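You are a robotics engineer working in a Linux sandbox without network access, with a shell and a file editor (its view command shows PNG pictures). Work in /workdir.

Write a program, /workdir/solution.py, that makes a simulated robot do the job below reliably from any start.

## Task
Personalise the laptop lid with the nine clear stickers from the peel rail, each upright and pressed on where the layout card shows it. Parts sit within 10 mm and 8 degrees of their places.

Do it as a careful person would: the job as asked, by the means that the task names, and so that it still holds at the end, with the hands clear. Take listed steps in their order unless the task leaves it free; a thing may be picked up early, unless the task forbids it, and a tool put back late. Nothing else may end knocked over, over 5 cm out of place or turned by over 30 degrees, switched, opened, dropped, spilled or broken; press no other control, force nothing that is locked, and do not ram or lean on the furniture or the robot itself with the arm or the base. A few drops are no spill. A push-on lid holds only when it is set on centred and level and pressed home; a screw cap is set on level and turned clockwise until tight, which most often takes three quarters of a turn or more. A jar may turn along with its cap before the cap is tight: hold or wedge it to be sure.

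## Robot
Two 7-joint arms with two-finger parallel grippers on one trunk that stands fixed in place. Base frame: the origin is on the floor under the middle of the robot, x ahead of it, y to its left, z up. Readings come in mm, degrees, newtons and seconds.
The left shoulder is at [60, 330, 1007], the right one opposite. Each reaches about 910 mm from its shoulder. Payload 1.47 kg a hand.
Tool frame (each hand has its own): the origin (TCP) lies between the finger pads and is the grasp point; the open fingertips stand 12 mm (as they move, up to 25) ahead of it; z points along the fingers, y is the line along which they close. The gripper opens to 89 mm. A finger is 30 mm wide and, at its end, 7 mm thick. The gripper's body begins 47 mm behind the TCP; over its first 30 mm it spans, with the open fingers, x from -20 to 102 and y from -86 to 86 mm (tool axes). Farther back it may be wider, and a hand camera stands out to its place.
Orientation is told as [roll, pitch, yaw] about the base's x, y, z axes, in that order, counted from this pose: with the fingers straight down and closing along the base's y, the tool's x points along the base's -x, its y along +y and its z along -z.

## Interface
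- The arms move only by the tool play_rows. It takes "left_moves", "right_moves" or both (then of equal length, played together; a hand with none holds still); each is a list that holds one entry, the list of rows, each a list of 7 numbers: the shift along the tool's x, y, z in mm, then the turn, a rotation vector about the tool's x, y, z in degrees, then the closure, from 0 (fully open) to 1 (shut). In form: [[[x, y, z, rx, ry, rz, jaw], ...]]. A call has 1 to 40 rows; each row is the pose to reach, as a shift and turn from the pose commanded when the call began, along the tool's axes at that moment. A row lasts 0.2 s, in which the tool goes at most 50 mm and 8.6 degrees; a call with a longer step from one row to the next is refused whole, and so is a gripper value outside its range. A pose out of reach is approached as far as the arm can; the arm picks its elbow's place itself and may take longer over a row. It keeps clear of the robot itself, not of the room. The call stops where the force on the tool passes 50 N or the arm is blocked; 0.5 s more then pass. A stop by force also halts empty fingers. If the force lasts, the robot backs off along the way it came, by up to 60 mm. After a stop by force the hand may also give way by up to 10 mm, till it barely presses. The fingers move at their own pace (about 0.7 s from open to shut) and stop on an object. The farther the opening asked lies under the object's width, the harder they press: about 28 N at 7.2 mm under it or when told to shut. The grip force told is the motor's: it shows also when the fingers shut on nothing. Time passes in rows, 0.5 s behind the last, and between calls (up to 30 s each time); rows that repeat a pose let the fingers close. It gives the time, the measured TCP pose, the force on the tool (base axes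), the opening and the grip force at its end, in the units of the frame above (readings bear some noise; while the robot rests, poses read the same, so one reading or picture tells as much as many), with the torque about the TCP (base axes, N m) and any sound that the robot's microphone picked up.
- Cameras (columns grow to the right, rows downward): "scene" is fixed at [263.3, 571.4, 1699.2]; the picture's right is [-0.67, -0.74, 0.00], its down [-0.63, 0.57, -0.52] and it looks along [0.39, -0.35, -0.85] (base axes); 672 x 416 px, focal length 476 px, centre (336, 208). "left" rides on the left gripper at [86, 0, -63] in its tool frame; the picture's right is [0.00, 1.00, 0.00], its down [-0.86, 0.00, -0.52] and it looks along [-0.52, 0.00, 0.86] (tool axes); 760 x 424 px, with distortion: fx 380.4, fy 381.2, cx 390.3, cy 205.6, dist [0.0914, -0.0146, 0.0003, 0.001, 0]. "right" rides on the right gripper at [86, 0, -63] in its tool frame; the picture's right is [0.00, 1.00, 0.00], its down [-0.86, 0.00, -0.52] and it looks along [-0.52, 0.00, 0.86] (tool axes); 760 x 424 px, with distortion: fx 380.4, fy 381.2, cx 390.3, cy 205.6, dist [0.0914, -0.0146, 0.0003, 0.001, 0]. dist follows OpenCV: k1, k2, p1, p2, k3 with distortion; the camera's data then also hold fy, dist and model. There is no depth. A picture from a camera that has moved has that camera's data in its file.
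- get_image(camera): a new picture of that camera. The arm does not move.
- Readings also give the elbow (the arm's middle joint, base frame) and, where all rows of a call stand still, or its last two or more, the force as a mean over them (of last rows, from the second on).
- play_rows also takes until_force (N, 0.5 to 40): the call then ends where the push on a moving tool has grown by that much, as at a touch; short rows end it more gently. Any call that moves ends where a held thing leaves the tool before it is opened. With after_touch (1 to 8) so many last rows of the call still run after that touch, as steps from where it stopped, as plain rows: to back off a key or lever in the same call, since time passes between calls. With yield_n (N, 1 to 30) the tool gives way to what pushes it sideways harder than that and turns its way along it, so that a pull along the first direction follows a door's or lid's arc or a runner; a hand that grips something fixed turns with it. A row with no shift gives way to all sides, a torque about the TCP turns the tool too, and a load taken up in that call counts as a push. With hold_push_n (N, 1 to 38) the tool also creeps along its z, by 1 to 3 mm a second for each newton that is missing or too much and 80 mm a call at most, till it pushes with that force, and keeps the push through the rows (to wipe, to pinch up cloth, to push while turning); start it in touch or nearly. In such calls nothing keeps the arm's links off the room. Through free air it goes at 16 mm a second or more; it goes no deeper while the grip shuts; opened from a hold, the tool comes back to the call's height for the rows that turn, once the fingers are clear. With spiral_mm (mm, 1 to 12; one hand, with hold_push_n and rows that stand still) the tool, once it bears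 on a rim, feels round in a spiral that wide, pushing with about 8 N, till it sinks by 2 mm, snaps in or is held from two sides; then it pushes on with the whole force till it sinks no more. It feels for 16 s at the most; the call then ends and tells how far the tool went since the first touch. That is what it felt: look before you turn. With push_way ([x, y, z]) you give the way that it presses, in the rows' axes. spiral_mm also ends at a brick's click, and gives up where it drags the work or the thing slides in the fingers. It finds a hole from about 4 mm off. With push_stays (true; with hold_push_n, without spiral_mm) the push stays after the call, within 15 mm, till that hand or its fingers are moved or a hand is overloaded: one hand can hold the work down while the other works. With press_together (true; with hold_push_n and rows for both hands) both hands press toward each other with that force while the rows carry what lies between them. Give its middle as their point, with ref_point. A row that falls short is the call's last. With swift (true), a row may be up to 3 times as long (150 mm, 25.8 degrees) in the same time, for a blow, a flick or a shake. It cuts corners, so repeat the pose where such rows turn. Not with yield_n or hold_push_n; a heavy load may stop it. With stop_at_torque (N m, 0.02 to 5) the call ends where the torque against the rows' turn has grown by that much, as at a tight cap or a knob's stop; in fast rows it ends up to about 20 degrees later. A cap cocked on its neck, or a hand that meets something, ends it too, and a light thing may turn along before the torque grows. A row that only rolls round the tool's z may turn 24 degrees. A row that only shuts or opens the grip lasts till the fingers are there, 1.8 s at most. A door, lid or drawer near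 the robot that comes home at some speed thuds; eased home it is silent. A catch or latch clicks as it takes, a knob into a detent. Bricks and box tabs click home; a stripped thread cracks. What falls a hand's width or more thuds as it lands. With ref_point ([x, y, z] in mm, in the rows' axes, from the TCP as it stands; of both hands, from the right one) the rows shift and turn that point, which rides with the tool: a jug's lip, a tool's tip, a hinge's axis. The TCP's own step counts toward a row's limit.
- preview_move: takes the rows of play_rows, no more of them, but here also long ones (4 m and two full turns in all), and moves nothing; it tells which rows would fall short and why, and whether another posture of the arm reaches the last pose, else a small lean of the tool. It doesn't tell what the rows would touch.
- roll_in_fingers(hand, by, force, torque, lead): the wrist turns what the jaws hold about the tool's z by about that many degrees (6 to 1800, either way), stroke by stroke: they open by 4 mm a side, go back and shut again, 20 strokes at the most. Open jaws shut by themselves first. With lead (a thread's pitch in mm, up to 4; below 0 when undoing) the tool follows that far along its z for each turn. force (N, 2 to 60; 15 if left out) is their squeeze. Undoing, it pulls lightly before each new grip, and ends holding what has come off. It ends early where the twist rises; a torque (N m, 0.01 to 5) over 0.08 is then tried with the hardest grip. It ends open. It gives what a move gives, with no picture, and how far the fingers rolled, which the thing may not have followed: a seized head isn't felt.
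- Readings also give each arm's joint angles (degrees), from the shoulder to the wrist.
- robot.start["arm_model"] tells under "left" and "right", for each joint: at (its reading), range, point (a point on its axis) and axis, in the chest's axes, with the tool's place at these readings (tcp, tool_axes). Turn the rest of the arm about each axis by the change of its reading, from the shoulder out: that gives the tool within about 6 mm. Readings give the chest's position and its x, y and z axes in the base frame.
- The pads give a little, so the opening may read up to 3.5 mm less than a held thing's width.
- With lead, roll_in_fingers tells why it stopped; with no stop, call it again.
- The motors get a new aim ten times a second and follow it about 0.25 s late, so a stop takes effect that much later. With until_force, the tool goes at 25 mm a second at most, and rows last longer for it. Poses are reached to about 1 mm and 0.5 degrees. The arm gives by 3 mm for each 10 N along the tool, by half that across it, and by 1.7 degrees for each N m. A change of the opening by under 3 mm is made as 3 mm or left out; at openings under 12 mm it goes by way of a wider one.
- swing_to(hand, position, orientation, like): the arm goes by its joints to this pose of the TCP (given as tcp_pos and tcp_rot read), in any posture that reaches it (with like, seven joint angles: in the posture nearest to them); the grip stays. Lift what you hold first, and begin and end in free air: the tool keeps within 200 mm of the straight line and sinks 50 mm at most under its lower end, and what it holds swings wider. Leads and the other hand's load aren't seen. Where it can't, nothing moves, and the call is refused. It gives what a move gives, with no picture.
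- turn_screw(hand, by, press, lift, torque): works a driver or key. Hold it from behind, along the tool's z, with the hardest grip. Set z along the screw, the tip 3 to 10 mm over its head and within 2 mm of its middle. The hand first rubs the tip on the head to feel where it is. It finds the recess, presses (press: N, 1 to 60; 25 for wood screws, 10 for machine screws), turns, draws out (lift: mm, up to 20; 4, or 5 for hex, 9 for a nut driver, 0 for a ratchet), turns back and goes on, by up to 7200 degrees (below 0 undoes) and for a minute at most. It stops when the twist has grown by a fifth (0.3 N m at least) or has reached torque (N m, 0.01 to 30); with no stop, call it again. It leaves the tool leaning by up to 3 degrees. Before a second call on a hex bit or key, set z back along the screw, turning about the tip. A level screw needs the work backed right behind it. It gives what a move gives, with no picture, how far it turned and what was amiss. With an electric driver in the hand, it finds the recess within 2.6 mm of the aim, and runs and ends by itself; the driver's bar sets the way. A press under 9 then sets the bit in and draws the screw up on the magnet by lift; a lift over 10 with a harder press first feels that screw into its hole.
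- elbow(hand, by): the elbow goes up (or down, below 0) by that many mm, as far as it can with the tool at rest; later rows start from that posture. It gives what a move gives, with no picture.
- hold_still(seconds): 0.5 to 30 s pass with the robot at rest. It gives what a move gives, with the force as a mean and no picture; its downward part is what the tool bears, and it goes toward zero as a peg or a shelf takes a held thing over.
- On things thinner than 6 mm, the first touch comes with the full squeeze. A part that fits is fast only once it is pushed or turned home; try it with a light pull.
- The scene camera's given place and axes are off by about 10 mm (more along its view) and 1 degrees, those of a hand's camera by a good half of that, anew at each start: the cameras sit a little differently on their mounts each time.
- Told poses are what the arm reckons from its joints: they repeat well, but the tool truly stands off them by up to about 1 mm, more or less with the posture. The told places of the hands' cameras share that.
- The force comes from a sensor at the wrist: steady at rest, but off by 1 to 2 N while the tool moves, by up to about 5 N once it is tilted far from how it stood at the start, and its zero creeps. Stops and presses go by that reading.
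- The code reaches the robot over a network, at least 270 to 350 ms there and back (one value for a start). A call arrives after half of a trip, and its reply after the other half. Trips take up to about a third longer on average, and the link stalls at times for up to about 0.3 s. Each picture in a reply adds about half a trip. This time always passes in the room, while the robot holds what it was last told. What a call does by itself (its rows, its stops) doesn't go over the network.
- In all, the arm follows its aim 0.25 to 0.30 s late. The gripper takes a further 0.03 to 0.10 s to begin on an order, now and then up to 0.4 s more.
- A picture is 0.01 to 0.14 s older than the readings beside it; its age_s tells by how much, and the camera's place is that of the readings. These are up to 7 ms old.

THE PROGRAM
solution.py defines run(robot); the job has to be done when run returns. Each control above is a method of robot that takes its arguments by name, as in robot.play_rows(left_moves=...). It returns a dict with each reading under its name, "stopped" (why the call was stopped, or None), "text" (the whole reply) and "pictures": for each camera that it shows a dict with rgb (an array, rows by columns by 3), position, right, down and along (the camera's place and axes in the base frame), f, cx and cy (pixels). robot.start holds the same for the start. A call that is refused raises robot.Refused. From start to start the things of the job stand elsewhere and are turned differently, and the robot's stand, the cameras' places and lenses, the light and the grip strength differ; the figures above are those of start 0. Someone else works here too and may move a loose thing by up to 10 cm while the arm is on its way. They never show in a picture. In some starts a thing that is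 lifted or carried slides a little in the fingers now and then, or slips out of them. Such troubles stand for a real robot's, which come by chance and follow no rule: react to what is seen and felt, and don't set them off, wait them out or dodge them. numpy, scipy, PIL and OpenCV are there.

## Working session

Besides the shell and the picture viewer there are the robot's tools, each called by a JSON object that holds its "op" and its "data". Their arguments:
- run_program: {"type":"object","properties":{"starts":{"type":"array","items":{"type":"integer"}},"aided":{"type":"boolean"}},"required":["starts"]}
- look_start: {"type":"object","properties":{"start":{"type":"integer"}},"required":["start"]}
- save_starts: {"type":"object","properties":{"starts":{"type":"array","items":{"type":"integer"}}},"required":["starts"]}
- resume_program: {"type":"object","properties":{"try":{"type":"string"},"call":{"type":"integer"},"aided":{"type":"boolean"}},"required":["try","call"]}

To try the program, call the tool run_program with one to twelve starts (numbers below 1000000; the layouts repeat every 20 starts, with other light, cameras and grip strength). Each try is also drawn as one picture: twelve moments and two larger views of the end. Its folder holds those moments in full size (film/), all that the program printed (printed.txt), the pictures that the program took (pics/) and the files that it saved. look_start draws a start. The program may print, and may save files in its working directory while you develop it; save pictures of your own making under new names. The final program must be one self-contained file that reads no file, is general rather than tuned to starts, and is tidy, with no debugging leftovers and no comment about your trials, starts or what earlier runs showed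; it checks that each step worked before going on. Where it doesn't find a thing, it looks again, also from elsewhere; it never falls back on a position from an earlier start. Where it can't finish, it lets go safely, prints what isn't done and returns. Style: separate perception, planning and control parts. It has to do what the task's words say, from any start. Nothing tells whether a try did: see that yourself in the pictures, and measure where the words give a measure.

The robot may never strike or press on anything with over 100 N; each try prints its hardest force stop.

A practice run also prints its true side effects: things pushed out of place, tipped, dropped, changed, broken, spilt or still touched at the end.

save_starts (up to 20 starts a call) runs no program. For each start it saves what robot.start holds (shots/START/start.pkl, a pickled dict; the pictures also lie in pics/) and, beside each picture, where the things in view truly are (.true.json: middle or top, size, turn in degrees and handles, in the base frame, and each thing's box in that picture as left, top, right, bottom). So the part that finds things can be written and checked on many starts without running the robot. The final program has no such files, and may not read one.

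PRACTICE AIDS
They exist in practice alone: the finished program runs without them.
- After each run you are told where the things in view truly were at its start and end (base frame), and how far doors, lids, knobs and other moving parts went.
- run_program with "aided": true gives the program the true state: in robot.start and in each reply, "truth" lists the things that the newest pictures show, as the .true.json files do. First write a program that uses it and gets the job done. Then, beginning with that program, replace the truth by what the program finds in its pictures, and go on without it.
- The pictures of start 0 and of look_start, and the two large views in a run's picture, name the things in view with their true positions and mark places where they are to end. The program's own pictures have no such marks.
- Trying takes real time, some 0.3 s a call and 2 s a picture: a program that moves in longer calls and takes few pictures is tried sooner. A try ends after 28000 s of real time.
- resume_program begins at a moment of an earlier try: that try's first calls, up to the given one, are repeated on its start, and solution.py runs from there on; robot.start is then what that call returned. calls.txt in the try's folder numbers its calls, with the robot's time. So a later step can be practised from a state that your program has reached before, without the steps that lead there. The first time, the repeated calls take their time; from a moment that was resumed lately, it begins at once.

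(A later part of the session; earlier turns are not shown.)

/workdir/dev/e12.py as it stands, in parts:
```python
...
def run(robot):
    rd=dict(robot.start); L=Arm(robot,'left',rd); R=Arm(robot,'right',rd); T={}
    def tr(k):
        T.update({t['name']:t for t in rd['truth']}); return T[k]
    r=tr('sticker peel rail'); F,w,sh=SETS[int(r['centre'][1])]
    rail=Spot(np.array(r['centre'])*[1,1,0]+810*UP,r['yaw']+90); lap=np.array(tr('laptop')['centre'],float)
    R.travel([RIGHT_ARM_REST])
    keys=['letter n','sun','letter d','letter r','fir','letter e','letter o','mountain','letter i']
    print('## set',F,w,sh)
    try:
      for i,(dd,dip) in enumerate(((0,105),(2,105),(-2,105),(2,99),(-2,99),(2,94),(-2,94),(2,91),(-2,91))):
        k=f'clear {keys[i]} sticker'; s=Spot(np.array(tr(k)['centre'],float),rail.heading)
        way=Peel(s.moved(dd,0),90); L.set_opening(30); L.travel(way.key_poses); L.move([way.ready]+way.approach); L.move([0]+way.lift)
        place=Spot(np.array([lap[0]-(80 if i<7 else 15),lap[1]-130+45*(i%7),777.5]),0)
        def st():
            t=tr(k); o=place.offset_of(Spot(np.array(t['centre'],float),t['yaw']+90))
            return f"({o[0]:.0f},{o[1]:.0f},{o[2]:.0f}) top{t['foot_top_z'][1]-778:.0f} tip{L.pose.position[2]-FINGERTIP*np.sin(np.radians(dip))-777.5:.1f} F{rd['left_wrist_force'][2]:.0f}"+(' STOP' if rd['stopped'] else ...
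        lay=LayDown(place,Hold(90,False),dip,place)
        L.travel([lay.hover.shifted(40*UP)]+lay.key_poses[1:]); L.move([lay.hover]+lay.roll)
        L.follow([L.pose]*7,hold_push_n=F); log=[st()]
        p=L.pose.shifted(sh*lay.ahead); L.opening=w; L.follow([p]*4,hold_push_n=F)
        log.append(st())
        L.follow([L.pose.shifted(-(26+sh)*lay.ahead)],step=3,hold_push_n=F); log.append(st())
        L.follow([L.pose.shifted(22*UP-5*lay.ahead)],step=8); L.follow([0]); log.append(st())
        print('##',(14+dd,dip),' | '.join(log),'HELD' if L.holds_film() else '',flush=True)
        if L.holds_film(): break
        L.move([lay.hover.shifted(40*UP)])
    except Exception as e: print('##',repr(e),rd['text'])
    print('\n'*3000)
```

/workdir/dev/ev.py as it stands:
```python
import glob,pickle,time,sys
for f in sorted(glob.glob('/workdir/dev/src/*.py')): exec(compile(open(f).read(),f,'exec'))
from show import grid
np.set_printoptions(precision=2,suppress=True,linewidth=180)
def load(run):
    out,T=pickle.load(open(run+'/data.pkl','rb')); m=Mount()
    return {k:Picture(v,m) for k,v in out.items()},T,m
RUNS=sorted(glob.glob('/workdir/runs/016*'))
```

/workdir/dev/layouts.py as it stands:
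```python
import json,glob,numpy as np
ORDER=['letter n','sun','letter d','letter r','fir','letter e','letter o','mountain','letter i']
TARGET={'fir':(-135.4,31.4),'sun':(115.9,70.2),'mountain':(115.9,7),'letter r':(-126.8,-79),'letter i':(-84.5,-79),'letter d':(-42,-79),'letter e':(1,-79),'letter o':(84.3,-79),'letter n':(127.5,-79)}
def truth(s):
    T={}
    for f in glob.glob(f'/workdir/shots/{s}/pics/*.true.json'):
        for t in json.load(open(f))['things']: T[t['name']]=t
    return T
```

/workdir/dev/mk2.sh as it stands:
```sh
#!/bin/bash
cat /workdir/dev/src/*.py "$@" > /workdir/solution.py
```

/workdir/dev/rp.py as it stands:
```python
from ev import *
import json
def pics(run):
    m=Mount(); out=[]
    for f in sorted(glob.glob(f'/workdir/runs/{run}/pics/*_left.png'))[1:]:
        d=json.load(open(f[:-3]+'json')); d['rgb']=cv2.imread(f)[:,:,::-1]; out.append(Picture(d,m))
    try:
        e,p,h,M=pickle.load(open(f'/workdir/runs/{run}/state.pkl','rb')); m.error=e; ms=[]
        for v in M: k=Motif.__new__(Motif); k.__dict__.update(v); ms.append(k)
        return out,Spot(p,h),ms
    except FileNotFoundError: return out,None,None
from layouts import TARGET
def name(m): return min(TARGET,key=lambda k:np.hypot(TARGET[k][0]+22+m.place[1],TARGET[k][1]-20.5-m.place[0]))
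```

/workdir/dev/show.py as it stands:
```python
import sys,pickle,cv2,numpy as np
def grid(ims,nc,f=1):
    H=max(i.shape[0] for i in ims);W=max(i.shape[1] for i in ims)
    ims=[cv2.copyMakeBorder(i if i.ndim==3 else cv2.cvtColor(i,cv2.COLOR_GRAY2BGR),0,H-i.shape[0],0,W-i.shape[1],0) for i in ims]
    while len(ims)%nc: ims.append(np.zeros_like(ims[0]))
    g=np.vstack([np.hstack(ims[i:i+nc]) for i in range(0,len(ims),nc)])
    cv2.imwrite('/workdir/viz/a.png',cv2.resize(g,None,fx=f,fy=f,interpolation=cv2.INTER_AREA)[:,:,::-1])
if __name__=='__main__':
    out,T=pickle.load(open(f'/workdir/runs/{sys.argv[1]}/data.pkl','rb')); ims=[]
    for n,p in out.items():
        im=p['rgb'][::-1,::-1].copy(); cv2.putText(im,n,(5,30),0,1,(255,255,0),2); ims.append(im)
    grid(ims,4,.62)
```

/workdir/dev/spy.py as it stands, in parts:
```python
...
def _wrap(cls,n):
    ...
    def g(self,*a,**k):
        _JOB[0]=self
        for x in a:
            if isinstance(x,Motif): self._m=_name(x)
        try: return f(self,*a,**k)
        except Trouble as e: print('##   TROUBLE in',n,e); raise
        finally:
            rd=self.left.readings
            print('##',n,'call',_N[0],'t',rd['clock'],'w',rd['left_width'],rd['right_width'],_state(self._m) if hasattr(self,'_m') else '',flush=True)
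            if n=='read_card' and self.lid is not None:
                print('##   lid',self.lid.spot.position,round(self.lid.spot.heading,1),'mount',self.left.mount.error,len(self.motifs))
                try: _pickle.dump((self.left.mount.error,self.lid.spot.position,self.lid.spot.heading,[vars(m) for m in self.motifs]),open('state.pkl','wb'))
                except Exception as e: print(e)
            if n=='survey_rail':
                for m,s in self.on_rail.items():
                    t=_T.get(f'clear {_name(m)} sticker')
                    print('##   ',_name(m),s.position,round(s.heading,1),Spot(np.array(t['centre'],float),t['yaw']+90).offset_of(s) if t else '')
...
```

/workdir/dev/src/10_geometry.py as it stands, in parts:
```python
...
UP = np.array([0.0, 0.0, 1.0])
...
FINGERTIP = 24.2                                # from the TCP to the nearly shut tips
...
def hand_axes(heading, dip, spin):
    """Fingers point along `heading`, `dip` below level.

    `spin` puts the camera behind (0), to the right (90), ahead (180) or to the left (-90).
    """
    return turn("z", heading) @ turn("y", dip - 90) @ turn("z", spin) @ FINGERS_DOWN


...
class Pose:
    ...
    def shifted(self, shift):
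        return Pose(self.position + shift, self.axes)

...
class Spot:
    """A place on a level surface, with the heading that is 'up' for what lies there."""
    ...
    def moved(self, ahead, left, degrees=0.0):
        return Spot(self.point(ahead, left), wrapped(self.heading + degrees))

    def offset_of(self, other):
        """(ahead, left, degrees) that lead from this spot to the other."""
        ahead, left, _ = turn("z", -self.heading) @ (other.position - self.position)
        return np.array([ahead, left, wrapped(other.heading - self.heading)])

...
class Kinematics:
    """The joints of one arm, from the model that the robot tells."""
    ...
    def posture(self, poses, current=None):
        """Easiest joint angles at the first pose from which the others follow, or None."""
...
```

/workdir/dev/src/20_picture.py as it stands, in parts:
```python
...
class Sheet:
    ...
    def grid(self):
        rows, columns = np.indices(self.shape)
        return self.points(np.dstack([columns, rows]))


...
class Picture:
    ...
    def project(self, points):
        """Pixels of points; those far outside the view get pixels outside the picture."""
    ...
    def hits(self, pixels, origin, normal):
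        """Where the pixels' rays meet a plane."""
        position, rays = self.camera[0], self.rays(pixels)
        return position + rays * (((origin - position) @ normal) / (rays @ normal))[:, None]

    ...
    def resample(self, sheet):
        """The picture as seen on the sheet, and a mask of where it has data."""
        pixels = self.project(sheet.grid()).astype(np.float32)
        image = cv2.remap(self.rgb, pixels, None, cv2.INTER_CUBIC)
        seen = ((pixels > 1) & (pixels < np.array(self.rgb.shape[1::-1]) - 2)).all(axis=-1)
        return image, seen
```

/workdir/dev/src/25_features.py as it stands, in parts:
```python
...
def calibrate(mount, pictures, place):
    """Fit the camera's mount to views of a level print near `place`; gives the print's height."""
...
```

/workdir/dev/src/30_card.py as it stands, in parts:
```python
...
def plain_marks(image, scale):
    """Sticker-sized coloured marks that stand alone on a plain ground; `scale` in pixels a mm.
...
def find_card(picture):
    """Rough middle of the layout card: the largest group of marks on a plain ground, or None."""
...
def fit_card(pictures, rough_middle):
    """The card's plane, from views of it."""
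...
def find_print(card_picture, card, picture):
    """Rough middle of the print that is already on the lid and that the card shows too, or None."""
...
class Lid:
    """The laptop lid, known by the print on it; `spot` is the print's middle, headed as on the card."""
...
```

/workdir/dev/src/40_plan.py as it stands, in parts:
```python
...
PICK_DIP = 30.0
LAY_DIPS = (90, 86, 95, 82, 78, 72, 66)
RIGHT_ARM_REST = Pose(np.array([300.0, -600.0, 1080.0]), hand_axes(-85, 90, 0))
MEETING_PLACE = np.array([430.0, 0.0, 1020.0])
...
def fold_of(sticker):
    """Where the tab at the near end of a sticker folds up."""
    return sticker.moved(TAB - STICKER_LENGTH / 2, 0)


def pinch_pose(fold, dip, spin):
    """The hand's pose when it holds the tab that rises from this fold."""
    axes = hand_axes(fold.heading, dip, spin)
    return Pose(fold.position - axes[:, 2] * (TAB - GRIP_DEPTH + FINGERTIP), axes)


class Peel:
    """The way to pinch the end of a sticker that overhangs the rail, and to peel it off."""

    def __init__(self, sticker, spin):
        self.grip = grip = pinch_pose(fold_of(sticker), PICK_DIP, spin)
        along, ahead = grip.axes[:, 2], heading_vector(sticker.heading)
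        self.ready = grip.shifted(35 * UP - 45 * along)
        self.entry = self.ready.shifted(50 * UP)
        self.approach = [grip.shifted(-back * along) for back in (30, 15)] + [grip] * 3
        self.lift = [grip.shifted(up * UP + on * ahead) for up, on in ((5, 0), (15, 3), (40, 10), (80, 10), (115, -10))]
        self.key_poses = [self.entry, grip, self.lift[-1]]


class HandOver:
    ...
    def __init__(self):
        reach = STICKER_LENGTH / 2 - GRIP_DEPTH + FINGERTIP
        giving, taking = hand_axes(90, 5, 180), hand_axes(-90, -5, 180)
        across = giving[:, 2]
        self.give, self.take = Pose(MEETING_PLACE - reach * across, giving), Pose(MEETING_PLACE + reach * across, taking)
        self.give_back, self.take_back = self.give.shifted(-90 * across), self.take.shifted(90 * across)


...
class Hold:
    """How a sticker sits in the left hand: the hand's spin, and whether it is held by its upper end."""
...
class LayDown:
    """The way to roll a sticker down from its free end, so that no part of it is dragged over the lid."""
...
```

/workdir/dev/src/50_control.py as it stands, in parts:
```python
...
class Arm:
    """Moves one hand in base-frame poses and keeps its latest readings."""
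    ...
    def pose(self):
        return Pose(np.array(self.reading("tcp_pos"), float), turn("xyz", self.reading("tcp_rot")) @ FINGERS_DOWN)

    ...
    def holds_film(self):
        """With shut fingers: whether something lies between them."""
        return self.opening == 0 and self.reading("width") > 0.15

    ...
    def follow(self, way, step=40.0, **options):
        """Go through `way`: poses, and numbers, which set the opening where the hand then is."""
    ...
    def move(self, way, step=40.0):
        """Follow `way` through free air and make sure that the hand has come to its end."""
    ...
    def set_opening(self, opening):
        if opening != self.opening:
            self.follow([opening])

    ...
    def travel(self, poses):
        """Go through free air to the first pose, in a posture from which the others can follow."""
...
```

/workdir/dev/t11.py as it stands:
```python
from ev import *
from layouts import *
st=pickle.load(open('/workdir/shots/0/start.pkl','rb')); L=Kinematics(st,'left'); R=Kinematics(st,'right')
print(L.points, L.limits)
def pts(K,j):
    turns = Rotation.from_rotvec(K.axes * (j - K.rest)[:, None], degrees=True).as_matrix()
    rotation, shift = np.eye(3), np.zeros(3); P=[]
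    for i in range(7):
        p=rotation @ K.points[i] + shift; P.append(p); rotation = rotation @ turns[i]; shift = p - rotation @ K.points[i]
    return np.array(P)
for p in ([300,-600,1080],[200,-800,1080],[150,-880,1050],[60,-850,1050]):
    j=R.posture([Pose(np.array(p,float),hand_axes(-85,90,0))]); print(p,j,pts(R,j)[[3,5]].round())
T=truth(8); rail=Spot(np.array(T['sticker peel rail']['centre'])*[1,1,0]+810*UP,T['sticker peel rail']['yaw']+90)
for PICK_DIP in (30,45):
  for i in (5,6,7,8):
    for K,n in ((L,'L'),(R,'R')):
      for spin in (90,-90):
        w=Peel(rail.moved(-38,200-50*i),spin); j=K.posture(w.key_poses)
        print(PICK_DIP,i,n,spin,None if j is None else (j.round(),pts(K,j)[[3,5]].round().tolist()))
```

```bash
cd /workdir/dev; sed -i 's/hand_axes(-85,90,0)/hand_axes(-85,90,90)/' t11.py; python3 t11.py | tail -38
```

```text
[200, -800, 1080] [-74.     2.35   0.62  95.65  -0.03  82.   101.6 ] [[  78. -392. 1298.]
 [ 178. -727. 1327.]]
[150, -880, 1050] [-79.52  15.82  -1.44  83.36   0.44  80.77  94.02] [[  82. -458. 1275.]
 [ 138. -805. 1297.]]
[60, -850, 1050] [-90.47   8.02   0.54  93.62  -0.07  78.36  85.05] [[  60. -423. 1290.]
 [  60. -774. 1297.]]
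30 5 L 90 (array([ 64.,  24.,   8., 106., -79.,  60.,  32.]), [[127.0, 176.0, 1253.0], [217.0, -122.0, 1090.0]])
30 5 L -90 (array([  64.,   24.,    8.,  106.,  -79.,   60., -148.]), [[126.0, 176.0, 1253.0], [217.0, -121.0, 1090.0]])
30 5 R 90 (array([  28.,  -33.,    0.,  167., -113.,   26., -139.]), [[-43.0, -384.0, 1281.0], [222.0, -244.0, 1098.0]])
30 5 R -90 (array([  31.,  -33.,   -3.,  168., -113.,   28.,   40.]), [[-39.0, -393.0, 1281.0], [221.0, -245.0, 1097.0]])
30 6 L 90 (array([ 67.,  33.,   8.,  94., -77.,  63.,  28.]), [[133.0, 142.0, 1226.0], [215.0, -169.0, 1086.0]])
30 6 L -90 (array([  67.,   32.,    8.,   94.,  -77.,   63., -152.]), [[133.0, 143.0, 1226.0], [215.0, -169.0, 1086.0]])
30 6 R 90 (array([  15.,  -38.,   -0.,  169., -129.,   16., -133.]), [[-74.0, -365.0, 1271.0], [225.0, -287.0, 1103.0]])
30 6 R -90 (array([  20.,  -38.,   -6.,  170., -127.,   19.,   43.]), [[-71.0, -382.0, 1269.0], [223.0, -292.0, 1100.0]])
30 7 L 90 (array([ 71.,  42.,   5.,  80., -73.,  65.,  23.]), [[131.0, 107.0, 1191.0], [212.0, -216.0, 1080.0]])
30 7 L -90 (array([  69.,   42.,    9.,   80.,  -75.,   66., -157.]), [[138.0, 109.0, 1191.0], [212.0, -216.0, 1081.0]])
30 7 R 90 (array([   9.,  -40.,   -6.,  169., -149.,   11., -122.]), [[-84.0, -358.0, 1266.0], [229.0, -326.0, 1110.0]])
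30 7 R -90 (array([  10.,  -40.,   -8.,  169., -149.,   11.,   57.]), [[-84.0, -362.0, 1266.0], [229.0, -328.0, 1110.0]])
30 8 L 90 (array([ 74.,  53.,   5.,  60., -70.,  69.,  16.]), [[131.0, 73.0, 1140.0], [207.0, -263.0, 1073.0]])
30 8 L -90 (array([  71.,   54.,   10.,   60.,  -73.,   71., -164.]), [[138.0, 75.0, 1139.0], [208.0, -263.0, 1073.0]])
30 8 R 90 None
30 8 R -90 None
45 5 L 90 (array([ 64.,  24.,   8., 106., -79.,  60.,  32.]), [[127.0, 176.0, 1253.0], [217.0, -122.0, 1090.0]])
45 5 L -90 (array([  64.,   24.,    8.,  106.,  -79.,   60., -148.]), [[126.0, 176.0, 1253.0], [217.0, -121.0, 1090.0]])
45 5 R 90 (array([  28.,  -33.,    0.,  167., -113.,   26., -139.]), [[-43.0, -384.0, 1281.0], [222.0, -244.0, 1098.0]])
45 5 R -90 (array([  31.,  -33.,   -3.,  168., -113.,   28.,   40.]), [[-39.0, -393.0, 1281.0], [221.0, -245.0, 1097.0]])
45 6 L 90 (array([ 67.,  33.,   8.,  94., -77.,  63.,  28.]), [[133.0, 142.0, 1226.0], [215.0, -169.0, 1086.0]])
45 6 L -90 (array([  67.,   32.,    8.,   94.,  -77.,   63., -152.]), [[133.0, 143.0, 1226.0], [215.0, -169.0, 1086.0]])
45 6 R 90 (array([  15.,  -38.,   -0.,  169., -129.,   16., -133.]), [[-74.0, -365.0, 1271.0], [225.0, -287.0, 1103.0]])
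45 6 R -90 (array([  20.,  -38.,   -6.,  170., -127.,   19.,   43.]), [[-71.0, -382.0, 1269.0], [223.0, -292.0, 1100.0]])
45 7 L 90 (array([ 71.,  42.,   5.,  80., -73.,  65.,  23.]), [[131.0, 107.0, 1191.0], [212.0, -216.0, 1080.0]])
45 7 L -90 (array([  69.,   42.,    9.,   80.,  -75.,   66., -157.]), [[138.0, 109.0, 1191.0], [212.0, -216.0, 1081.0]])
45 7 R 90 (array([   9.,  -40.,   -6.,  169., -149.,   11., -122.]), [[-84.0, -358.0, 1266.0], [229.0, -326.0, 1110.0]])
45 7 R -90 (array([  10.,  -40.,   -8.,  169., -149.,   11.,   57.]), [[-84.0, -362.0, 1266.0], [229.0, -328.0, 1110.0]])
45 8 L 90 (array([ 74.,  53.,   5.,  60., -70.,  69.,  16.]), [[131.0, 73.0, 1140.0], [207.0, -263.0, 1073.0]])
45 8 L -90 (array([  71.,   54.,   10.,   60.,  -73.,   71., -164.]), [[138.0, 75.0, 1139.0], [208.0, -263.0, 1073.0]])
45 8 R 90 None
45 8 R -90 None
```

```bash
cd /workdir/dev; python3 - <<'E'
import re
p='src/40_plan.py'; s=open(p).read()
s=s.replace("""    def __init__(self, sticker, spin):
        self.grip = grip = pinch_pose(fold_of(sticker), PICK_DIP, spin)""","""    def __init__(self, sticker, spin, dip=PICK_DIP):
        self.grip = grip = pinch_pose(fold_of(sticker), dip, spin)""")
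s=s.replace("RIGHT_ARM_REST = Pose(np.array([300.0, -600.0, 1080.0]), hand_axes(-85, 90, 0))","RIGHT_ARM_REST = Pose(np.array([180.0, -830.0, 1070.0]), hand_axes(-80, 90, -90))")
open(p,'w').write(s)
E
cat > e13.py <<'E'

np.set_printoptions(precision=0,suppress=True,linewidth=200)
# F open, F wipe, hand shift while opening, pick dip
SETS={-111:(12,8,8,30),-110:(12,8,4,30),-136:(12,8,8,45),-150:(15,8,8,45),-144:(9,8,8,45),-146:(12,8,0,30)}
def run(robot):
    rd=dict(robot.start); L=Arm(robot,'left',rd); R=Arm(robot,'right',rd); T={}
    def tr(k):
        T.update({t['name']:t for t in rd['truth']}); return T[k]
    r=tr('sticker peel rail'); F,F2,sh,pd=SETS[int(r['centre'][1])]
    rail=Spot(np.array(r['centre'])*[1,1,0]+810*UP,r['yaw']+90); lap=np.array(tr('laptop')['centre'],float)
    R.travel([RIGHT_ARM_REST])
    keys=['letter n','sun','letter d','letter r','fir','letter e','letter o','mountain','letter i']
    print('## set',F,F2,sh,pd,R.joints)
    try:
      for i,(dd,dip) in enumerate(((0,97),(2,97),(-2,97),(4,97),(-4,97),(2,92),(-2,92),(4,92),(6,92))):
        k=f'clear {keys[i]} sticker'; s=Spot(np.array(tr(k)['centre'],float),rail.heading)
        way=Peel(s.moved(dd,0),90,pd); L.set_opening(40); L.travel(way.key_poses); L.move([way.ready]+way.approach); L.move([0]+way.lift)
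        w0=rd['left_width']
        place=Spot(np.array([lap[0]-(80 if i<7 else 15),lap[1]-130+45*(i%7),777.5]),0)
        def st():
            t=tr(k); o=place.offset_of(Spot(np.array(t['centre'],float),t['yaw']+90))
            return f"({o[0]:.0f},{o[1]:.0f},{o[2]:.0f}) top{t['foot_top_z'][1]-778:.0f} tip{L.pose.position[2]-FINGERTIP*np.sin(np.radians(dip))-777.5:.1f} F{rd['left_wrist_force'][2]:.0f}"+(' STOP' if rd['stopped'] else '')
        lay=LayDown(place,Hold(90,False),dip,place)
        L.travel([lay.hover.shifted(40*UP)]+lay.key_poses[1:]); L.move([lay.hover]+lay.roll)
        L.follow([L.pose]*7,hold_push_n=F); log=[st()]
        p=L.pose.shifted(sh*lay.ahead); L.opening=16; L.follow([p]*4,hold_push_n=F)
        log.append(st())
        L.follow([L.pose.shifted(-(26+sh)*lay.ahead)],step=3,hold_push_n=F2); log.append(st())
        L.follow([L.pose.shifted(22*UP-5*lay.ahead)],step=8); L.follow([0]); log.append(st())
        print('##',(14+dd,dip),w0,' | '.join(log),'HELD' if L.holds_film() else '',flush=True)
        if L.holds_film(): break
        L.move([lay.hover.shifted(40*UP)])
    except Exception as e: print('##',repr(e),rd['text'])
    print('\n'*3000)
E
./mk2.sh e13.py; python3 -c "
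from ev import *
st=pickle.load(open('/workdir/shots/0/start.pkl','rb')); R=Kinematics(st,'right'); print(R.posture([RIGHT_ARM_REST]))"
```

```text
[-75.14   7.    -1.46  91.64   0.17  81.35 -86.65]
```

{"op": "run_program", "data": {"starts": [0,5,8,12,17,11], "aided": true}}

```text
start 0: the program ran to its end; ended at 263 s after 109 calls; force stops 0; side effects: cut i is still touched; picture: runs/021_start0/film.png
truly, at the start (base frame, mm): laptop middle [645.0, 335.0, 753.0], turned 90.0 degrees; clear letter n sticker middle [603.0, 90.0, 810.0], turned -93.0 degrees; clear sun sticker middle [600.0, 41.0, 810.0], turned -93.0 degrees; clear letter d sticker middle [597.0, -9.0, 810.0], turned -93.0 degrees; clear letter r sticker middle [594.0, -59.0, 810.0], turned -93.0 degrees; clear fir sticker middle [591.0, -109.0, 810.0], turned -93.0 degrees; clear letter e sticker middle [588.0, -159.0, 810.0], turned -93.0 degrees; clear letter o sticker middle [585.0, -209.0, 810.0], turned -93.0 degrees; clear mountain sticker middle [582.0, -259.0, 810.0], turned -93.0 degrees; clear letter i sticker middle [579.0, -309.0, 810.0], turned -93.0 degrees; sticker peel rail middle [628.0, -111.0, 775.0], turned -93.0 degrees
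truly, at the end (base frame, mm): laptop middle [645.0, 335.0, 753.0], turned 90.0 degrees; clear letter n sticker middle [565.0, 207.0, 778.0], turned -90.0 degrees; clear sun sticker middle [564.0, 251.0, 778.0], turned -90.0 degrees; clear letter d sticker middle [565.0, 295.0, 778.0], turned -90.0 degrees; clear letter r sticker middle [566.0, 340.0, 778.0], turned -90.0 degrees; clear fir sticker middle [565.0, 387.0, 778.0], turned -90.0 degrees; clear letter e sticker middle [566.0, 430.0, 778.0], turned -90.0 degrees; clear letter o sticker middle [565.0, 474.0, 778.0], turned -90.0 degrees; clear mountain sticker middle [631.0, 207.0, 778.0], turned -90.0 degrees; clear letter i sticker middle [634.0, 251.0, 791.0], turned -90.0 degrees; laptop lid middle [646.0, 335.0, 772.0], turned to -0.0 degrees (shut 0.0, open 100.0); motorbike sticker middle [665.0, 357.0, 778.0], turned -81.0 degrees; backing paper scrap middle [861.0, 257.0, 740.0], its own corners [[813.0, 249.0, 740.0], [833.0, 227.0, 740.0], [866.0, 221.0, 740.0], [877.0, 299.0, 740.0]], 100% lying open; printer tray extension middle [894.0, 194.0, 766.0], slid to 0.0 (shut 0.0, open 82.0); printer paper flap middle [890.0, 176.0, 763.0], turned to 90.0 degrees (shut 0.0, open 90.0); printer power button middle [826.0, 36.0, 913.0], slid to -0.0 (shut 0.0, open 2.0)
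truly, parts that move: printer power button slides from 0 (shut) to 2 (open) mm: -0 at the start, -0 to -0 on the way, -0 at the end; laptop lid turns from 0 (shut) to 100 (open) degrees: -0 at the start, -0 to -0 on the way, -0 at the end; printer copy button slides from 0 (shut) to 2 (open) mm: -0 at the start, -0 to -0 on the way, -0 at the end; printer scan button slides from 0 (shut) to 2 (open) mm: -0 at the start, -0 to -0 on the way, -0 at the end; printer paper flap turns from 0 (shut) to 90 (open) degrees: 90 at the start, 90 to 90 on the way, 90 at the end; printer test button slides from 0 (shut) to 2 (open) mm: -0 at the start, -0 to -0 on the way, -0 at the end; printer tray extension slides from 0 (shut) to 82 (open) mm: 0 at the start, 0 to 0 on the way, 0 at the end

start 5: the program ran to its end; ended at 266 s after 109 calls; force stops 0; side effects: cut i is still touched; picture: runs/021_start5/film.png
truly, at the start (base frame, mm): laptop middle [645.0, 335.0, 753.0], turned 90.0 degrees; clear letter n sticker middle [616.0, 93.0, 810.0], turned -105.0 degrees; clear sun sticker middle [603.0, 45.0, 810.0], turned -105.0 degrees; clear letter d sticker middle [590.0, -4.0, 810.0], turned -105.0 degrees; clear letter r sticker middle [578.0, -52.0, 810.0], turned -105.0 degrees; clear fir sticker middle [565.0, -100.0, 810.0], turned -105.0 degrees; clear letter e sticker middle [552.0, -149.0, 810.0], turned -105.0 degrees; clear letter o sticker middle [539.0, -197.0, 810.0], turned -105.0 degrees; clear mountain sticker middle [526.0, -245.0, 810.0], turned -105.0 degrees; clear letter i sticker middle [513.0, -293.0, 810.0], turned -105.0 degrees; sticker peel rail middle [601.0, -110.0, 775.0], turned -105.0 degrees; laptop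 lid middle [646.0, 335.0, 772.0], turned to -0.0 degrees (shut 0.0, open 100.0); motorbike sticker middle [666.0, 357.0, 778.0], turned -81.0 degrees
truly, at the end (base frame, mm): laptop middle [645.0, 335.0, 753.0], turned 90.0 degrees; clear letter n sticker middle [566.0, 206.0, 778.0], turned -90.0 degrees; clear sun sticker middle [566.0, 250.0, 778.0], turned -90.0 degrees; clear letter d sticker middle [566.0, 296.0, 778.0], turned -90.0 degrees; clear letter r sticker middle [565.0, 341.0, 778.0], turned -90.0 degrees; clear fir sticker middle [564.0, 385.0, 778.0], turned -90.0 degrees; clear letter e sticker middle [565.0, 431.0, 778.0], turned -90.0 degrees; clear letter o sticker middle [565.0, 476.0, 778.0], turned -90.0 degrees; clear mountain sticker middle [633.0, 205.0, 778.0], turned -90.0 degrees; laptop lid middle [646.0, 335.0, 772.0], turned to -0.0 degrees (shut 0.0, open 100.0); motorbike sticker middle [665.0, 357.0, 778.0], turned -81.0 degrees; backing paper scrap middle [861.0, 257.0, 740.0], its own corners [[813.0, 249.0, 740.0], [833.0, 227.0, 740.0], [866.0, 221.0, 740.0], [877.0, 299.0, 740.0]], 100% lying open; printer tray extension middle [894.0, 194.0, 766.0], slid to 0.0 (shut 0.0, open 82.0); printer paper flap middle [890.0, 176.0, 763.0], turned to 90.0 degrees (shut 0.0, open 90.0); layout card middle [891.0, 440.0, 829.0], turned -92.0 degrees; sticker peel rail middle [600.0, -110.0, 775.0], turned -105.0 degrees
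truly, parts that move: laptop lid turns from 0 (shut) to 100 (open) degrees: -0 at the start, -0 to -0 on the way, -0 at the end; printer paper flap turns from 0 (shut) to 90 (open) degrees: 90 at the start, 90 to 90 on the way, 90 at the end; printer tray extension slides from 0 (shut) to 82 (open) mm: 0 at the start, 0 to 0 on the way, 0 at the end

start 8: the program ran to its end; ended at 268 s after 117 calls; force stops 0; side effects: none; picture: runs/021_start8/film.png
truly, at the start (base frame, mm): laptop middle [645.0, 335.0, 753.0], turned 90.0 degrees; clear letter n sticker middle [483.0, 64.0, 810.0], turned -90.0 degrees; clear sun sticker middle [483.0, 14.0, 810.0], turned -90.0 degrees; clear letter d sticker middle [483.0, -36.0, 810.0], turned -90.0 degrees; clear letter r sticker middle [483.0, -86.0, 810.0], turned -90.0 degrees; clear fir sticker middle [482.0, -136.0, 810.0], turned -90.0 degrees; clear letter e sticker middle [482.0, -186.0, 810.0], turned -90.0 degrees; clear letter o sticker middle [482.0, -236.0, 810.0], turned -90.0 degrees; clear mountain sticker middle [482.0, -286.0, 810.0], turned -90.0 degrees; clear letter i sticker middle [482.0, -336.0, 810.0], turned -90.0 degrees; sticker peel rail middle [520.0, -136.0, 775.0], turned -90.0 degrees; laptop lid middle [646.0, 335.0, 772.0], turned to -0.0 degrees (shut 0.0, open 100.0); motorbike sticker middle [666.0, 357.0, 778.0], turned -81.0 degrees
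truly, at the end (base frame, mm): laptop middle [645.0, 335.0, 753.0], turned 90.0 degrees; clear letter n sticker middle [564.0, 206.0, 778.0], turned -90.0 degrees; clear sun sticker middle [566.0, 252.0, 778.0], turned -90.0 degrees; clear letter d sticker middle [562.0, 295.0, 778.0], turned -90.0 degrees; clear letter r sticker middle [565.0, 341.0, 778.0], turned -90.0 degrees; clear fir sticker middle [566.0, 385.0, 778.0], turned -90.0 degrees; clear letter e sticker middle [566.0, 431.0, 778.0], turned -90.0 degrees; clear letter o sticker middle [566.0, 476.0, 778.0], turned -90.0 degrees; clear mountain sticker middle [635.0, 204.0, 778.0], turned -90.0 degrees; clear letter i sticker middle [631.0, 251.0, 778.0], turned -90.0 degrees; laptop lid middle [646.0, 335.0, 772.0], turned to -0.0 degrees (shut 0.0, open 100.0); motorbike sticker middle [666.0, 357.0, 778.0], turned -81.0 degrees; backing paper scrap middle [861.0, 257.0, 740.0], its own corners [[813.0, 249.0, 740.0], [833.0, 227.0, 740.0], [866.0, 221.0, 740.0], [877.0, 299.0, 740.0]], 100% lying open; printer tray extension middle [894.0, 194.0, 766.0], slid to 0.0 (shut 0.0, open 82.0); printer paper flap middle [890.0, 176.0, 763.0], turned to 90.0 degrees (shut 0.0, open 90.0); printer copy button middle [844.0, 14.0, 913.0], slid to -0.0 (shut 0.0, open 2.0)
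truly, parts that move: laptop lid turns from 0 (shut) to 100 (open) degrees: -0 at the start, -0 to -0 on the way, -0 at the end; printer power button slides from 0 (shut) to 2 (open) mm: -0 at the start, -0 to -0 on the way, -0 at the end; printer copy button slides from 0 (shut) to 2 (open) mm: -0 at the start, -0 to -0 on the way, -0 at the end; printer scan button slides from 0 (shut) to 2 (open) mm: -0 at the start, -0 to -0 on the way, -0 at the end; printer paper flap turns from 0 (shut) to 90 (open) degrees: 90 at the start, 90 to 90 on the way, 90 at the end; printer tray extension slides from 0 (shut) to 82 (open) mm: 0 at the start, 0 to 0 on the way, 0 at the end

start 12: the program ran to its end; ended at 114 s after 50 calls; force stops 0; side effects: cut r is still touched; picture: runs/021_start12/film.png
truly, at the start (base frame, mm): laptop middle [645.0, 285.0, 753.0], turned 90.0 degrees; clear letter n sticker middle [620.0, 54.0, 810.0], turned -102.0 degrees; clear sun sticker middle [610.0, 5.0, 810.0], turned -102.0 degrees; clear letter d sticker middle [600.0, -44.0, 810.0], turned -102.0 degrees; clear letter r sticker middle [590.0, -93.0, 810.0], turned -102.0 degrees; clear fir sticker middle [580.0, -142.0, 810.0], turned -102.0 degrees; clear letter e sticker middle [570.0, -191.0, 810.0], turned -102.0 degrees; clear letter o sticker middle [560.0, -240.0, 810.0], turned -102.0 degrees; clear mountain sticker middle [550.0, -289.0, 810.0], turned -102.0 degrees; clear letter i sticker middle [540.0, -338.0, 810.0], turned -102.0 degrees; sticker peel rail middle [616.0, -150.0, 775.0], turned -102.0 degrees; laptop lid middle [646.0, 285.0, 772.0], turned to -0.0 degrees (shut 0.0, open 100.0); motorbike sticker middle [666.0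, 307.0, 778.0], turned -81.0 degrees
truly, at the end (base frame, mm): laptop middle [645.0, 285.0, 753.0], turned 90.0 degrees; clear letter n sticker middle [566.0, 155.0, 778.0], turned -90.0 degrees; clear sun sticker middle [567.0, 201.0, 778.0], turned -91.0 degrees; clear letter d sticker middle [566.0, 244.0, 778.0], turned -90.0 degrees; clear letter r sticker middle [566.0, 288.0, 796.0], turned -90.0 degrees; clear fir sticker middle [580.0, -142.0, 810.0], turned -102.0 degrees; clear letter e sticker middle [570.0, -191.0, 810.0], turned -102.0 degrees; clear letter o sticker middle [560.0, -240.0, 810.0], turned -102.0 degrees; clear mountain sticker middle [550.0, -289.0, 810.0], turned -102.0 degrees; clear letter i sticker middle [540.0, -338.0, 810.0], turned -102.0 degrees; laptop lid middle [646.0, 285.0, 772.0], turned to -0.0 degrees (shut 0.0, open 100.0); motorbike sticker middle [666.0, 307.0, 778.0], turned -81.0 degrees; backing paper scrap middle [861.0, 207.0, 740.0], its own corners [[813.0, 199.0, 740.0], [833.0, 177.0, 740.0], [866.0, 171.0, 740.0], [877.0, 249.0, 740.0]], 100% lying open; layout card middle [890.0, 390.0, 829.0], turned -90.0 degrees; printer tray extension middle [894.0, 144.0, 766.0], slid to 0.0 (shut 0.0, open 82.0); printer paper flap middle [890.0, 126.0, 763.0], turned to 90.0 degrees (shut 0.0, open 90.0)
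truly, parts that move: laptop lid turns from 0 (shut) to 100 (open) degrees: -0 at the start, -0 to -0 on the way, -0 at the end; printer copy button slides from 0 (shut) to 2 (open) mm: -0 at the start, -0 to -0 on the way, -0 at the end; printer test button slides from 0 (shut) to 2 (open) mm: -0 at the start, -0 to -0 on the way, -0 at the end; printer stop button slides from 0 (shut) to 2 (open) mm: -0 at the start, -0 to -0 on the way, -0 at the end; printer paper flap turns from 0 (shut) to 90 (open) degrees: 90 at the start, 90 to 90 on the way, 90 at the end; printer tray extension slides from 0 (shut) to 82 (open) mm: 0 at the start, 0 to 0 on the way, 0 at the end

start 17: the program ran to its end; ended at 278 s after 117 calls; force stops 0; side effects: none; picture: runs/021_start17/film.png
truly, at the start (base frame, mm): laptop middle [645.0, 335.0, 753.0], turned 90.0 degrees; clear letter n sticker middle [559.0, 60.0, 810.0], turned -99.0 degrees; clear sun sticker middle [551.0, 10.0, 810.0], turned -99.0 degrees; clear letter d sticker middle [543.0, -39.0, 810.0], turned -99.0 degrees; clear letter r sticker middle [536.0, -89.0, 810.0], turned -99.0 degrees; clear fir sticker middle [528.0, -138.0, 810.0], turned -99.0 degrees; clear letter e sticker middle [520.0, -187.0, 810.0], turned -99.0 degrees; clear letter o sticker middle [512.0, -237.0, 810.0], turned -99.0 degrees; clear mountain sticker middle [504.0, -286.0, 810.0], turned -99.0 degrees; clear letter i sticker middle [497.0, -336.0, 810.0], turned -99.0 degrees; sticker peel rail middle [565.0, -144.0, 775.0], turned -99.0 degrees; laptop lid middle [646.0, 335.0, 772.0], turned to -0.0 degrees (shut 0.0, open 100.0); motorbike sticker middle [666.0, 357.0, 778.0], turned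 -81.0 degrees
truly, at the end (base frame, mm): laptop middle [645.0, 335.0, 753.0], turned 90.0 degrees; clear letter n sticker middle [567.0, 207.0, 778.0], turned -90.0 degrees; clear sun sticker middle [570.0, 252.0, 778.0], turned -91.0 degrees; clear letter d sticker middle [565.0, 296.0, 778.0], turned -90.0 degrees; clear letter r sticker middle [566.0, 343.0, 778.0], turned -90.0 degrees; clear fir sticker middle [567.0, 387.0, 778.0], turned -91.0 degrees; clear letter e sticker middle [567.0, 431.0, 778.0], turned -90.0 degrees; clear letter o sticker middle [568.0, 477.0, 778.0], turned -90.0 degrees; clear mountain sticker middle [631.0, 207.0, 778.0], turned -90.0 degrees; clear letter i sticker middle [632.0, 250.0, 778.0], turned -90.0 degrees; laptop lid middle [646.0, 335.0, 772.0], turned to -0.0 degrees (shut 0.0, open 100.0); motorbike sticker middle [666.0, 357.0, 778.0], turned -81.0 degrees; backing paper scrap middle [861.0, 257.0, 740.0], its own corners [[813.0, 249.0, 740.0], [833.0, 227.0, 740.0], [866.0, 221.0, 740.0], [877.0, 299.0, 740.0]], 100% lying open; printer tray extension middle [894.0, 194.0, 766.0], slid to 0.0 (shut 0.0, open 82.0); printer paper flap middle [890.0, 176.0, 763.0], turned to 90.0 degrees (shut 0.0, open 90.0); layout card middle [890.0, 440.0, 829.0], turned -90.0 degrees
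truly, parts that move: laptop lid turns from 0 (shut) to 100 (open) degrees: -0 at the start, -0 to -0 on the way, -0 at the end; printer paper flap turns from 0 (shut) to 90 (open) degrees: 90 at the start, 90 to 90 on the way, 90 at the end; printer tray extension slides from 0 (shut) to 82 (open) mm: 0 at the start, 0 to 0 on the way, 0 at the end

start 11: the program ran to its end; ended at 113 s after 49 calls; force stops 0; side effects: laptop lid is still touched; cut r is still touched; picture: runs/021_start11/film.png
truly, at the start (base frame, mm): laptop middle [645.0, 335.0, 753.0], turned 90.0 degrees; clear letter n sticker middle [519.0, 51.0, 810.0], turned -85.0 degrees; clear sun sticker middle [523.0, 1.0, 810.0], turned -85.0 degrees; clear letter d sticker middle [527.0, -49.0, 810.0], turned -85.0 degrees; clear letter r sticker middle [531.0, -99.0, 810.0], turned -85.0 degrees; clear fir sticker middle [535.0, -149.0, 810.0], turned -85.0 degrees; clear letter e sticker middle [539.0, -199.0, 810.0], turned -85.0 degrees; clear letter o sticker middle [543.0, -248.0, 810.0], turned -85.0 degrees; clear mountain sticker middle [548.0, -298.0, 810.0], turned -85.0 degrees; clear letter i sticker middle [552.0, -348.0, 810.0], turned -85.0 degrees; sticker peel rail middle [573.0, -146.0, 775.0], turned -85.0 degrees; laptop lid middle [646.0, 335.0, 772.0], turned to -0.0 degrees (shut 0.0, open 100.0); motorbike sticker middle [666.0, 358.0, 778.0], turned -81.0 degrees; backing of the hello sticker middle [772.0, -160.0, 740.0], turned -77.0 degrees; clear hello sticker middle [774.0, -169.0, 740.0], turned -77.0 degrees
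truly, at the end (base frame, mm): laptop middle [645.0, 335.0, 753.0], turned 90.0 degrees; clear letter n sticker middle [567.0, 206.0, 778.0], turned -90.0 degrees; clear sun sticker middle [566.0, 251.0, 778.0], turned -91.0 degrees; clear letter d sticker middle [567.0, 296.0, 778.0], turned -90.0 degrees; clear letter r sticker middle [571.0, 341.0, 788.0], turned -90.0 degrees; clear fir sticker middle [535.0, -149.0, 810.0], turned -85.0 degrees; clear letter e sticker middle [539.0, -199.0, 810.0], turned -85.0 degrees; laptop lid middle [646.0, 335.0, 772.0], turned to -0.0 degrees (shut 0.0, open 100.0); motorbike sticker middle [666.0, 357.0, 778.0], turned -81.0 degrees; backing paper scrap middle [861.0, 257.0, 740.0], its own corners [[813.0, 250.0, 740.0], [833.0, 227.0, 740.0], [866.0, 221.0, 740.0], [877.0, 299.0, 740.0]], 100% lying open; layout card middle [890.0, 440.0, 829.0], turned -90.0 degrees; printer tray extension middle [894.0, 194.0, 766.0], slid to 0.0 (shut 0.0, open 82.0); printer paper flap middle [890.0, 176.0, 763.0], turned to 90.0 degrees (shut 0.0, open 90.0)
truly, parts that move: laptop lid turns from 0 (shut) to 100 (open) degrees: -0 at the start, -0 to -0 on the way, -0 at the end; printer paper flap turns from 0 (shut) to 90 (open) degrees: 90 at the start, 90 to 90 on the way, 90 at the end; printer tray extension slides from 0 (shut) to 82 (open) mm: 0 at the start, 0 to 0 on the way, 0 at the end
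```

```bash
cd /workdir; for r in runs/021_*; do echo $r; grep '##' $r/printed.txt; done
```

```text
runs/021_start0
## set 12 8 8 30 [-68.   7. -10.  92.   1.  81. -87.]
## (14, 97) 0.3 (9,2,0) top17 tip3.4 F12 | (9,2,0) top10 tip0.5 F11 | (0,2,0) top0 tip2.5 F7 | (0,2,0) top0 tip18.2 F0 
## (16, 97) 0.3 (8,0,0) top17 tip1.1 F11 | (8,0,0) top16 tip-0.4 F8 | (-1,1,0) top0 tip2.4 F9 | (-1,1,0) top0 tip17.8 F0 
## (12, 97) 0.3 (8,0,0) top17 tip6.9 F11 | (8,0,0) top9 tip1.4 F8 | (0,0,0) top0 tip2.4 F7 | (0,0,0) top0 tip18.1 F0 
## (18, 97) 0.3 (9,0,0) top17 tip1.7 F11 | (9,0,0) top14 tip-0.5 F12 | (1,0,0) top0 tip2.5 F7 | (1,0,0) top0 tip18.5 F0 
## (10, 97) 0.3 (9,2,0) top17 tip8.4 F14 | (9,2,0) top17 tip0.2 F8 | (0,2,0) top0 tip2.8 F8 | (0,2,0) top0 tip19.7 F0 
## (16, 92) 0.3 (9,0,0) top17 tip1.7 F12 | (9,0,0) top16 tip0.5 F16 | (1,0,0) top0 tip1.3 F7 | (1,0,0) top0 tip17.0 F-0 
## (12, 92) 0.3 (9,-1,0) top17 tip6.8 F11 | (9,-1,0) top12 tip0.9 F11 | (0,-1,0) top0 tip1.3 F7 | (0,-1,0) top0 tip17.5 F0 
## (18, 92) 0.3 (9,2,0) top17 tip0.4 F12 | (8,2,0) top17 tip0.4 F12 | (7,2,0) top17 tip1.6 F0 STOP | (1,2,0) top0 tip23.3 F0 
## Trouble('the left hand did not reach its pose') clock: 263.2
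runs/021_start11
## set 12 8 0 30 [-68.   7.  -9.  92.   1.  82. -88.]
## (14, 97) 0.5 (10,1,0) top17 tip2.3 F11 | (9,1,0) top17 tip1.0 F10 | (2,1,0) top0 tip2.1 F7 | (2,1,0) top0 tip17.8 F-0 
## (16, 97) 0.5 (10,1,-1) top17 tip1.1 F11 | (8,1,-1) top17 tip-0.7 F13 | (1,1,-1) top0 tip2.1 F8 | (1,1,-1) top0 tip17.4 F-0 
## (12, 97) 0.5 (10,1,0) top17 tip4.5 F12 | (9,1,0) top17 tip1.4 F10 | (2,1,0) top0 tip2.3 F7 | (2,1,0) top0 tip18.0 F-0 
## Trouble('the left hand did not reach its pose') clock: 113.1
runs/021_start12
## set 15 8 8 45 [-71.   7.  -6.  92.   1.  81. -87.]
## (14, 97) 0.3 (10,0,0) top17 tip6.8 F14 | (10,0,0) top5 tip1.1 F13 | (1,0,0) top0 tip2.3 F7 | (1,0,0) top0 tip18.1 F-0 
## (16, 97) 0.3 (8,1,0) top17 tip5.2 F16 | (10,1,-1) top12 tip0.1 F11 | (2,1,-1) top0 tip2.6 F0 STOP | (2,1,-1) top0 tip24.6 F0 
## (12, 97) 0.3 (9,-1,0) top17 tip8.7 F14 | (9,-1,0) top16 tip0.9 F10 | (1,-1,0) top0 tip2.7 F8 | (1,-1,0) top0 tip18.6 F-0 
## (18, 97) 0.3 (10,-1,0) top17 tip5.2 F13 | (10,-1,0) top7 tip0.9 F13 | (6,-1,0) top16 tip4.1 F3 STOP | (1,-2,0) top36 tip24.7 F-0 HELD
runs/021_start17
## set 9 8 8 45 [-69.   7.  -9.  91.   1.  82. -87.]
## (14, 97) 0.4 (10,2,0) top17 tip6.2 F8 | (10,2,0) top16 tip1.9 F5 | (2,2,0) top0 tip2.0 F8 | (2,2,0) top0 tip17.5 F0 
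## (16, 97) 0.4 (10,2,0) top17 tip6.7 F9 | (13,1,-1) top19 tip1.4 F6 | (5,2,-1) top0 tip2.2 F7 | (5,2,-1) top0 tip17.8 F0 
## (12, 97) 0.4 (9,1,0) top17 tip8.3 F10 | (9,1,0) top12 tip1.5 F7 | (0,1,0) top0 tip2.0 F7 | (0,1,0) top0 tip17.3 F0 
## (18, 97) 0.4 (9,3,0) top17 tip4.7 F9 | (10,3,0) top12 tip0.5 F7 | (1,3,0) top0 tip2.0 F7 | (1,3,0) top0 tip17.6 F-0 
## (10, 97) 0.4 (10,2,-1) top17 tip10.4 F9 | (11,2,-1) top17 tip1.4 F7 | (2,2,-1) top0 tip2.1 F8 | (2,2,-1) top0 tip17.5 F0 
## (16, 92) 0.4 (11,1,0) top17 tip5.7 F7 | (11,1,0) top15 tip0.9 F7 | (2,1,0) top0 tip1.0 F8 | (2,1,0) top0 tip16.7 F0 
## (12, 92) 0.4 (12,2,0) top17 tip9.2 F8 | (11,2,0) top17 tip0.5 F7 | (3,2,0) top0 tip1.1 F8 | (3,2,0) top0 tip16.6 F0 
## (18, 92) 0.4 (9,1,0) top17 tip6.5 F9 | (10,1,0) top13 tip0.6 F9 | (1,2,0) top0 tip0.8 F8 | (1,2,0) top0 tip15.7 F0 
## (20, 92) 0.4 (10,0,0) top17 tip5.0 F9 | (10,0,0) top17 tip0.1 F7 | (2,0,0) top0 tip0.8 F8 | (2,0,0) top0 tip15.6 F0 
runs/021_start5
## set 12 8 4 30 [-66.   7. -11.  91.   1.  82. -87.]
## (14, 97) 0.3 (10,1,0) top17 tip4.1 F12 | (10,1,0) top17 tip1.7 F9 | (1,1,0) top0 tip2.5 F7 | (1,1,0) top0 tip18.1 F0 
## (16, 97) 0.3 (9,0,0) top17 tip1.9 F12 | (9,0,0) top17 tip-0.3 F9 | (1,0,0) top0 tip2.6 F7 | (1,0,0) top0 tip18.5 F0 
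## (12, 97) 0.3 (9,1,0) top17 tip5.6 F11 | (9,1,0) top17 tip0.6 F8 | (1,1,0) top0 tip2.6 F7 | (1,1,0) top0 tip18.5 F0 
## (18, 97) 0.3 (9,1,0) top17 tip0.9 F13 | (8,1,0) top17 tip-0.1 F12 | (0,1,0) top0 tip2.5 F8 | (0,1,0) top0 tip18.2 F-0 
## (10, 97) 0.3 (8,0,0) top17 tip7.0 F12 | (8,0,0) top17 tip1.3 F8 | (-1,0,0) top0 tip2.5 F9 | (-1,0,0) top0 tip17.7 F-0 
## (16, 92) 0.3 (9,1,0) top17 tip1.6 F11 | (7,1,0) top17 tip0.5 F12 | (0,1,0) top0 tip1.5 F7 | (0,1,0) top0 tip16.8 F-0 
## (12, 92) 0.3 (8,1,0) top17 tip5.7 F12 | (8,1,0) top17 tip0.7 F9 | (0,1,0) top0 tip1.4 F9 | (0,1,0) top0 tip17.1 F-0 
## (18, 92) 0.3 (10,0,0) top17 tip0.7 F11 | (9,0,0) top17 tip0.7 F11 | (3,0,0) top0 tip1.3 F8 | (3,0,0) top0 tip15.4 F0 
## Trouble('the left hand did not reach its pose') clock: 266.1
runs/021_start8
## set 12 8 8 45 [-69.   7.  -8.  92.   1.  81. -87.]
## (14, 97) 0.4 (8,1,0) top17 tip7.2 F12 | (8,1,0) top9 tip1.2 F9 | (-1,1,0) top0 tip2.8 F9 | (-1,1,0) top0 tip18.1 F0 
## (16, 97) 0.4 (9,2,0) top17 tip5.2 F12 | (9,2,0) top9 tip1.0 F9 | (1,2,0) top0 tip2.6 F9 | (1,2,0) top0 tip18.4 F0 
## (12, 97) 0.4 (9,0,0) top17 tip8.8 F12 | (9,0,0) top18 tip1.5 F9 | (-3,0,0) top5 tip2.6 F7 | (-3,0,0) top0 tip19.7 F0 
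## (18, 97) 0.4 (9,1,0) top17 tip5.2 F11 | (9,1,0) top10 tip1.5 F9 | (0,1,0) top0 tip2.7 F8 | (0,1,0) top0 tip18.7 F0 
## (10, 97) 0.4 (9,0,0) top17 tip9.0 F12 | (9,0,0) top17 tip0.2 F7 | (0,0,0) top0 tip2.7 F8 | (0,0,0) top0 tip19.2 F0 
## (16, 92) 0.4 (10,1,0) top17 tip2.7 F12 | (10,1,0) top16 tip0.7 F12 | (1,1,0) top0 tip1.4 F9 | (1,1,0) top0 tip16.8 F0 
## (12, 92) 0.4 (10,1,0) top17 tip8.7 F11 | (9,1,0) top17 tip0.7 F9 | (1,1,0) top0 tip1.7 F7 | (1,1,0) top0 tip17.9 F0 
## (18, 92) 0.4 (9,-1,0) top17 tip0.7 F12 | (12,-1,0) top17 tip0.4 F12 | (5,-1,0) top0 tip1.5 F9 | (5,-1,0) top0 tip16.1 F0 
## (20, 92) 0.4 (9,1,0) top17 tip3.6 F12 | (9,1,0) top14 tip0.8 F12 | (1,1,0) top0 tip1.6 F8 | (1,1,0) top0 tip16.5 F-0 
```

```bash
cd /workdir/dev; grep '##' ../runs/018_start6/printed.txt | head; ls ../runs/018_start6/pics | head -30; cat > t12.py <<'E'
from rp import *
P,spot,ms=pics('018_start6')
ov,s1,s2,front=P[:4]; views=P[4:10]
rough=find_card(ov); card=fit_card([s1,s2],rough); middle=ov.hits([ov.project(rough)],card.centre,card.normal)[0]
rp_=find_print(front,card,ov); h=calibrate(front.mount,views,rp_)
lid=Lid(views[3],np.r_[rp_[:2],h],front,fit_card([s1,s2,front],middle))
lid.on_card.width,lid.on_card.height=460,360
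im,seen=front.resample(lid.on_card); b,_=plain_marks(im,2.0); im=im.copy()
for x in b.astype(int): cv2.rectangle(im,x[:2],x[2:],(255,0,255),1)
grid([im],1); print(len(b))
E
python3 t12.py
```

```text
##   TROUBLE in read_card 10 stickers were read off the card
## read_card call 21 t 50.7 w 88.8 88.8 
##   lid [712.8 297.7 777.5] -0.0 mount [ 0.8  2.7 -5.1 -0.6 -0.5  0.3] 10
##   TROUBLE in read_card 10 stickers were read off the card
## read_card call 41 t 104.3 w 88.8 88.8 
##   lid [712.3 300.1 778.8] -0.1 mount [ 0.7  3.1 -6.  -0.6 -0.5  0.4] 10
##   TROUBLE in read_card 10 stickers were read off the card
## read_card call 61 t 158.7 w 88.8 88.8 
##   lid [710.9 304.4 778.6] -0.0 mount [ 0.8  3.1 -5.7 -0.6 -0.5  0.4] 10
## read_card call 83 t 217.6 w 88.8 88.8 
000_left.json
000_left.png
000_right.json
000_right.png
000_scene.json
000_scene.png
004_left.json
004_left.png
007_left.json
007_left.png
010_left.json
010_left.png
013_left.json
013_left.png
016_left.json
016_left.png
018_left.json
018_left.png
021_left.json
021_left.png
023_left.json
023_left.png
026_left.json
026_left.png
028_left.json
028_left.png
031_left.json
031_left.png
034_left.json
034_left.png
calib [50, 50, 50, 50, 50, 50, 50, 50, 50, 50, 50, 50, 50, 50, 50] 0.09 0.29
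9
```

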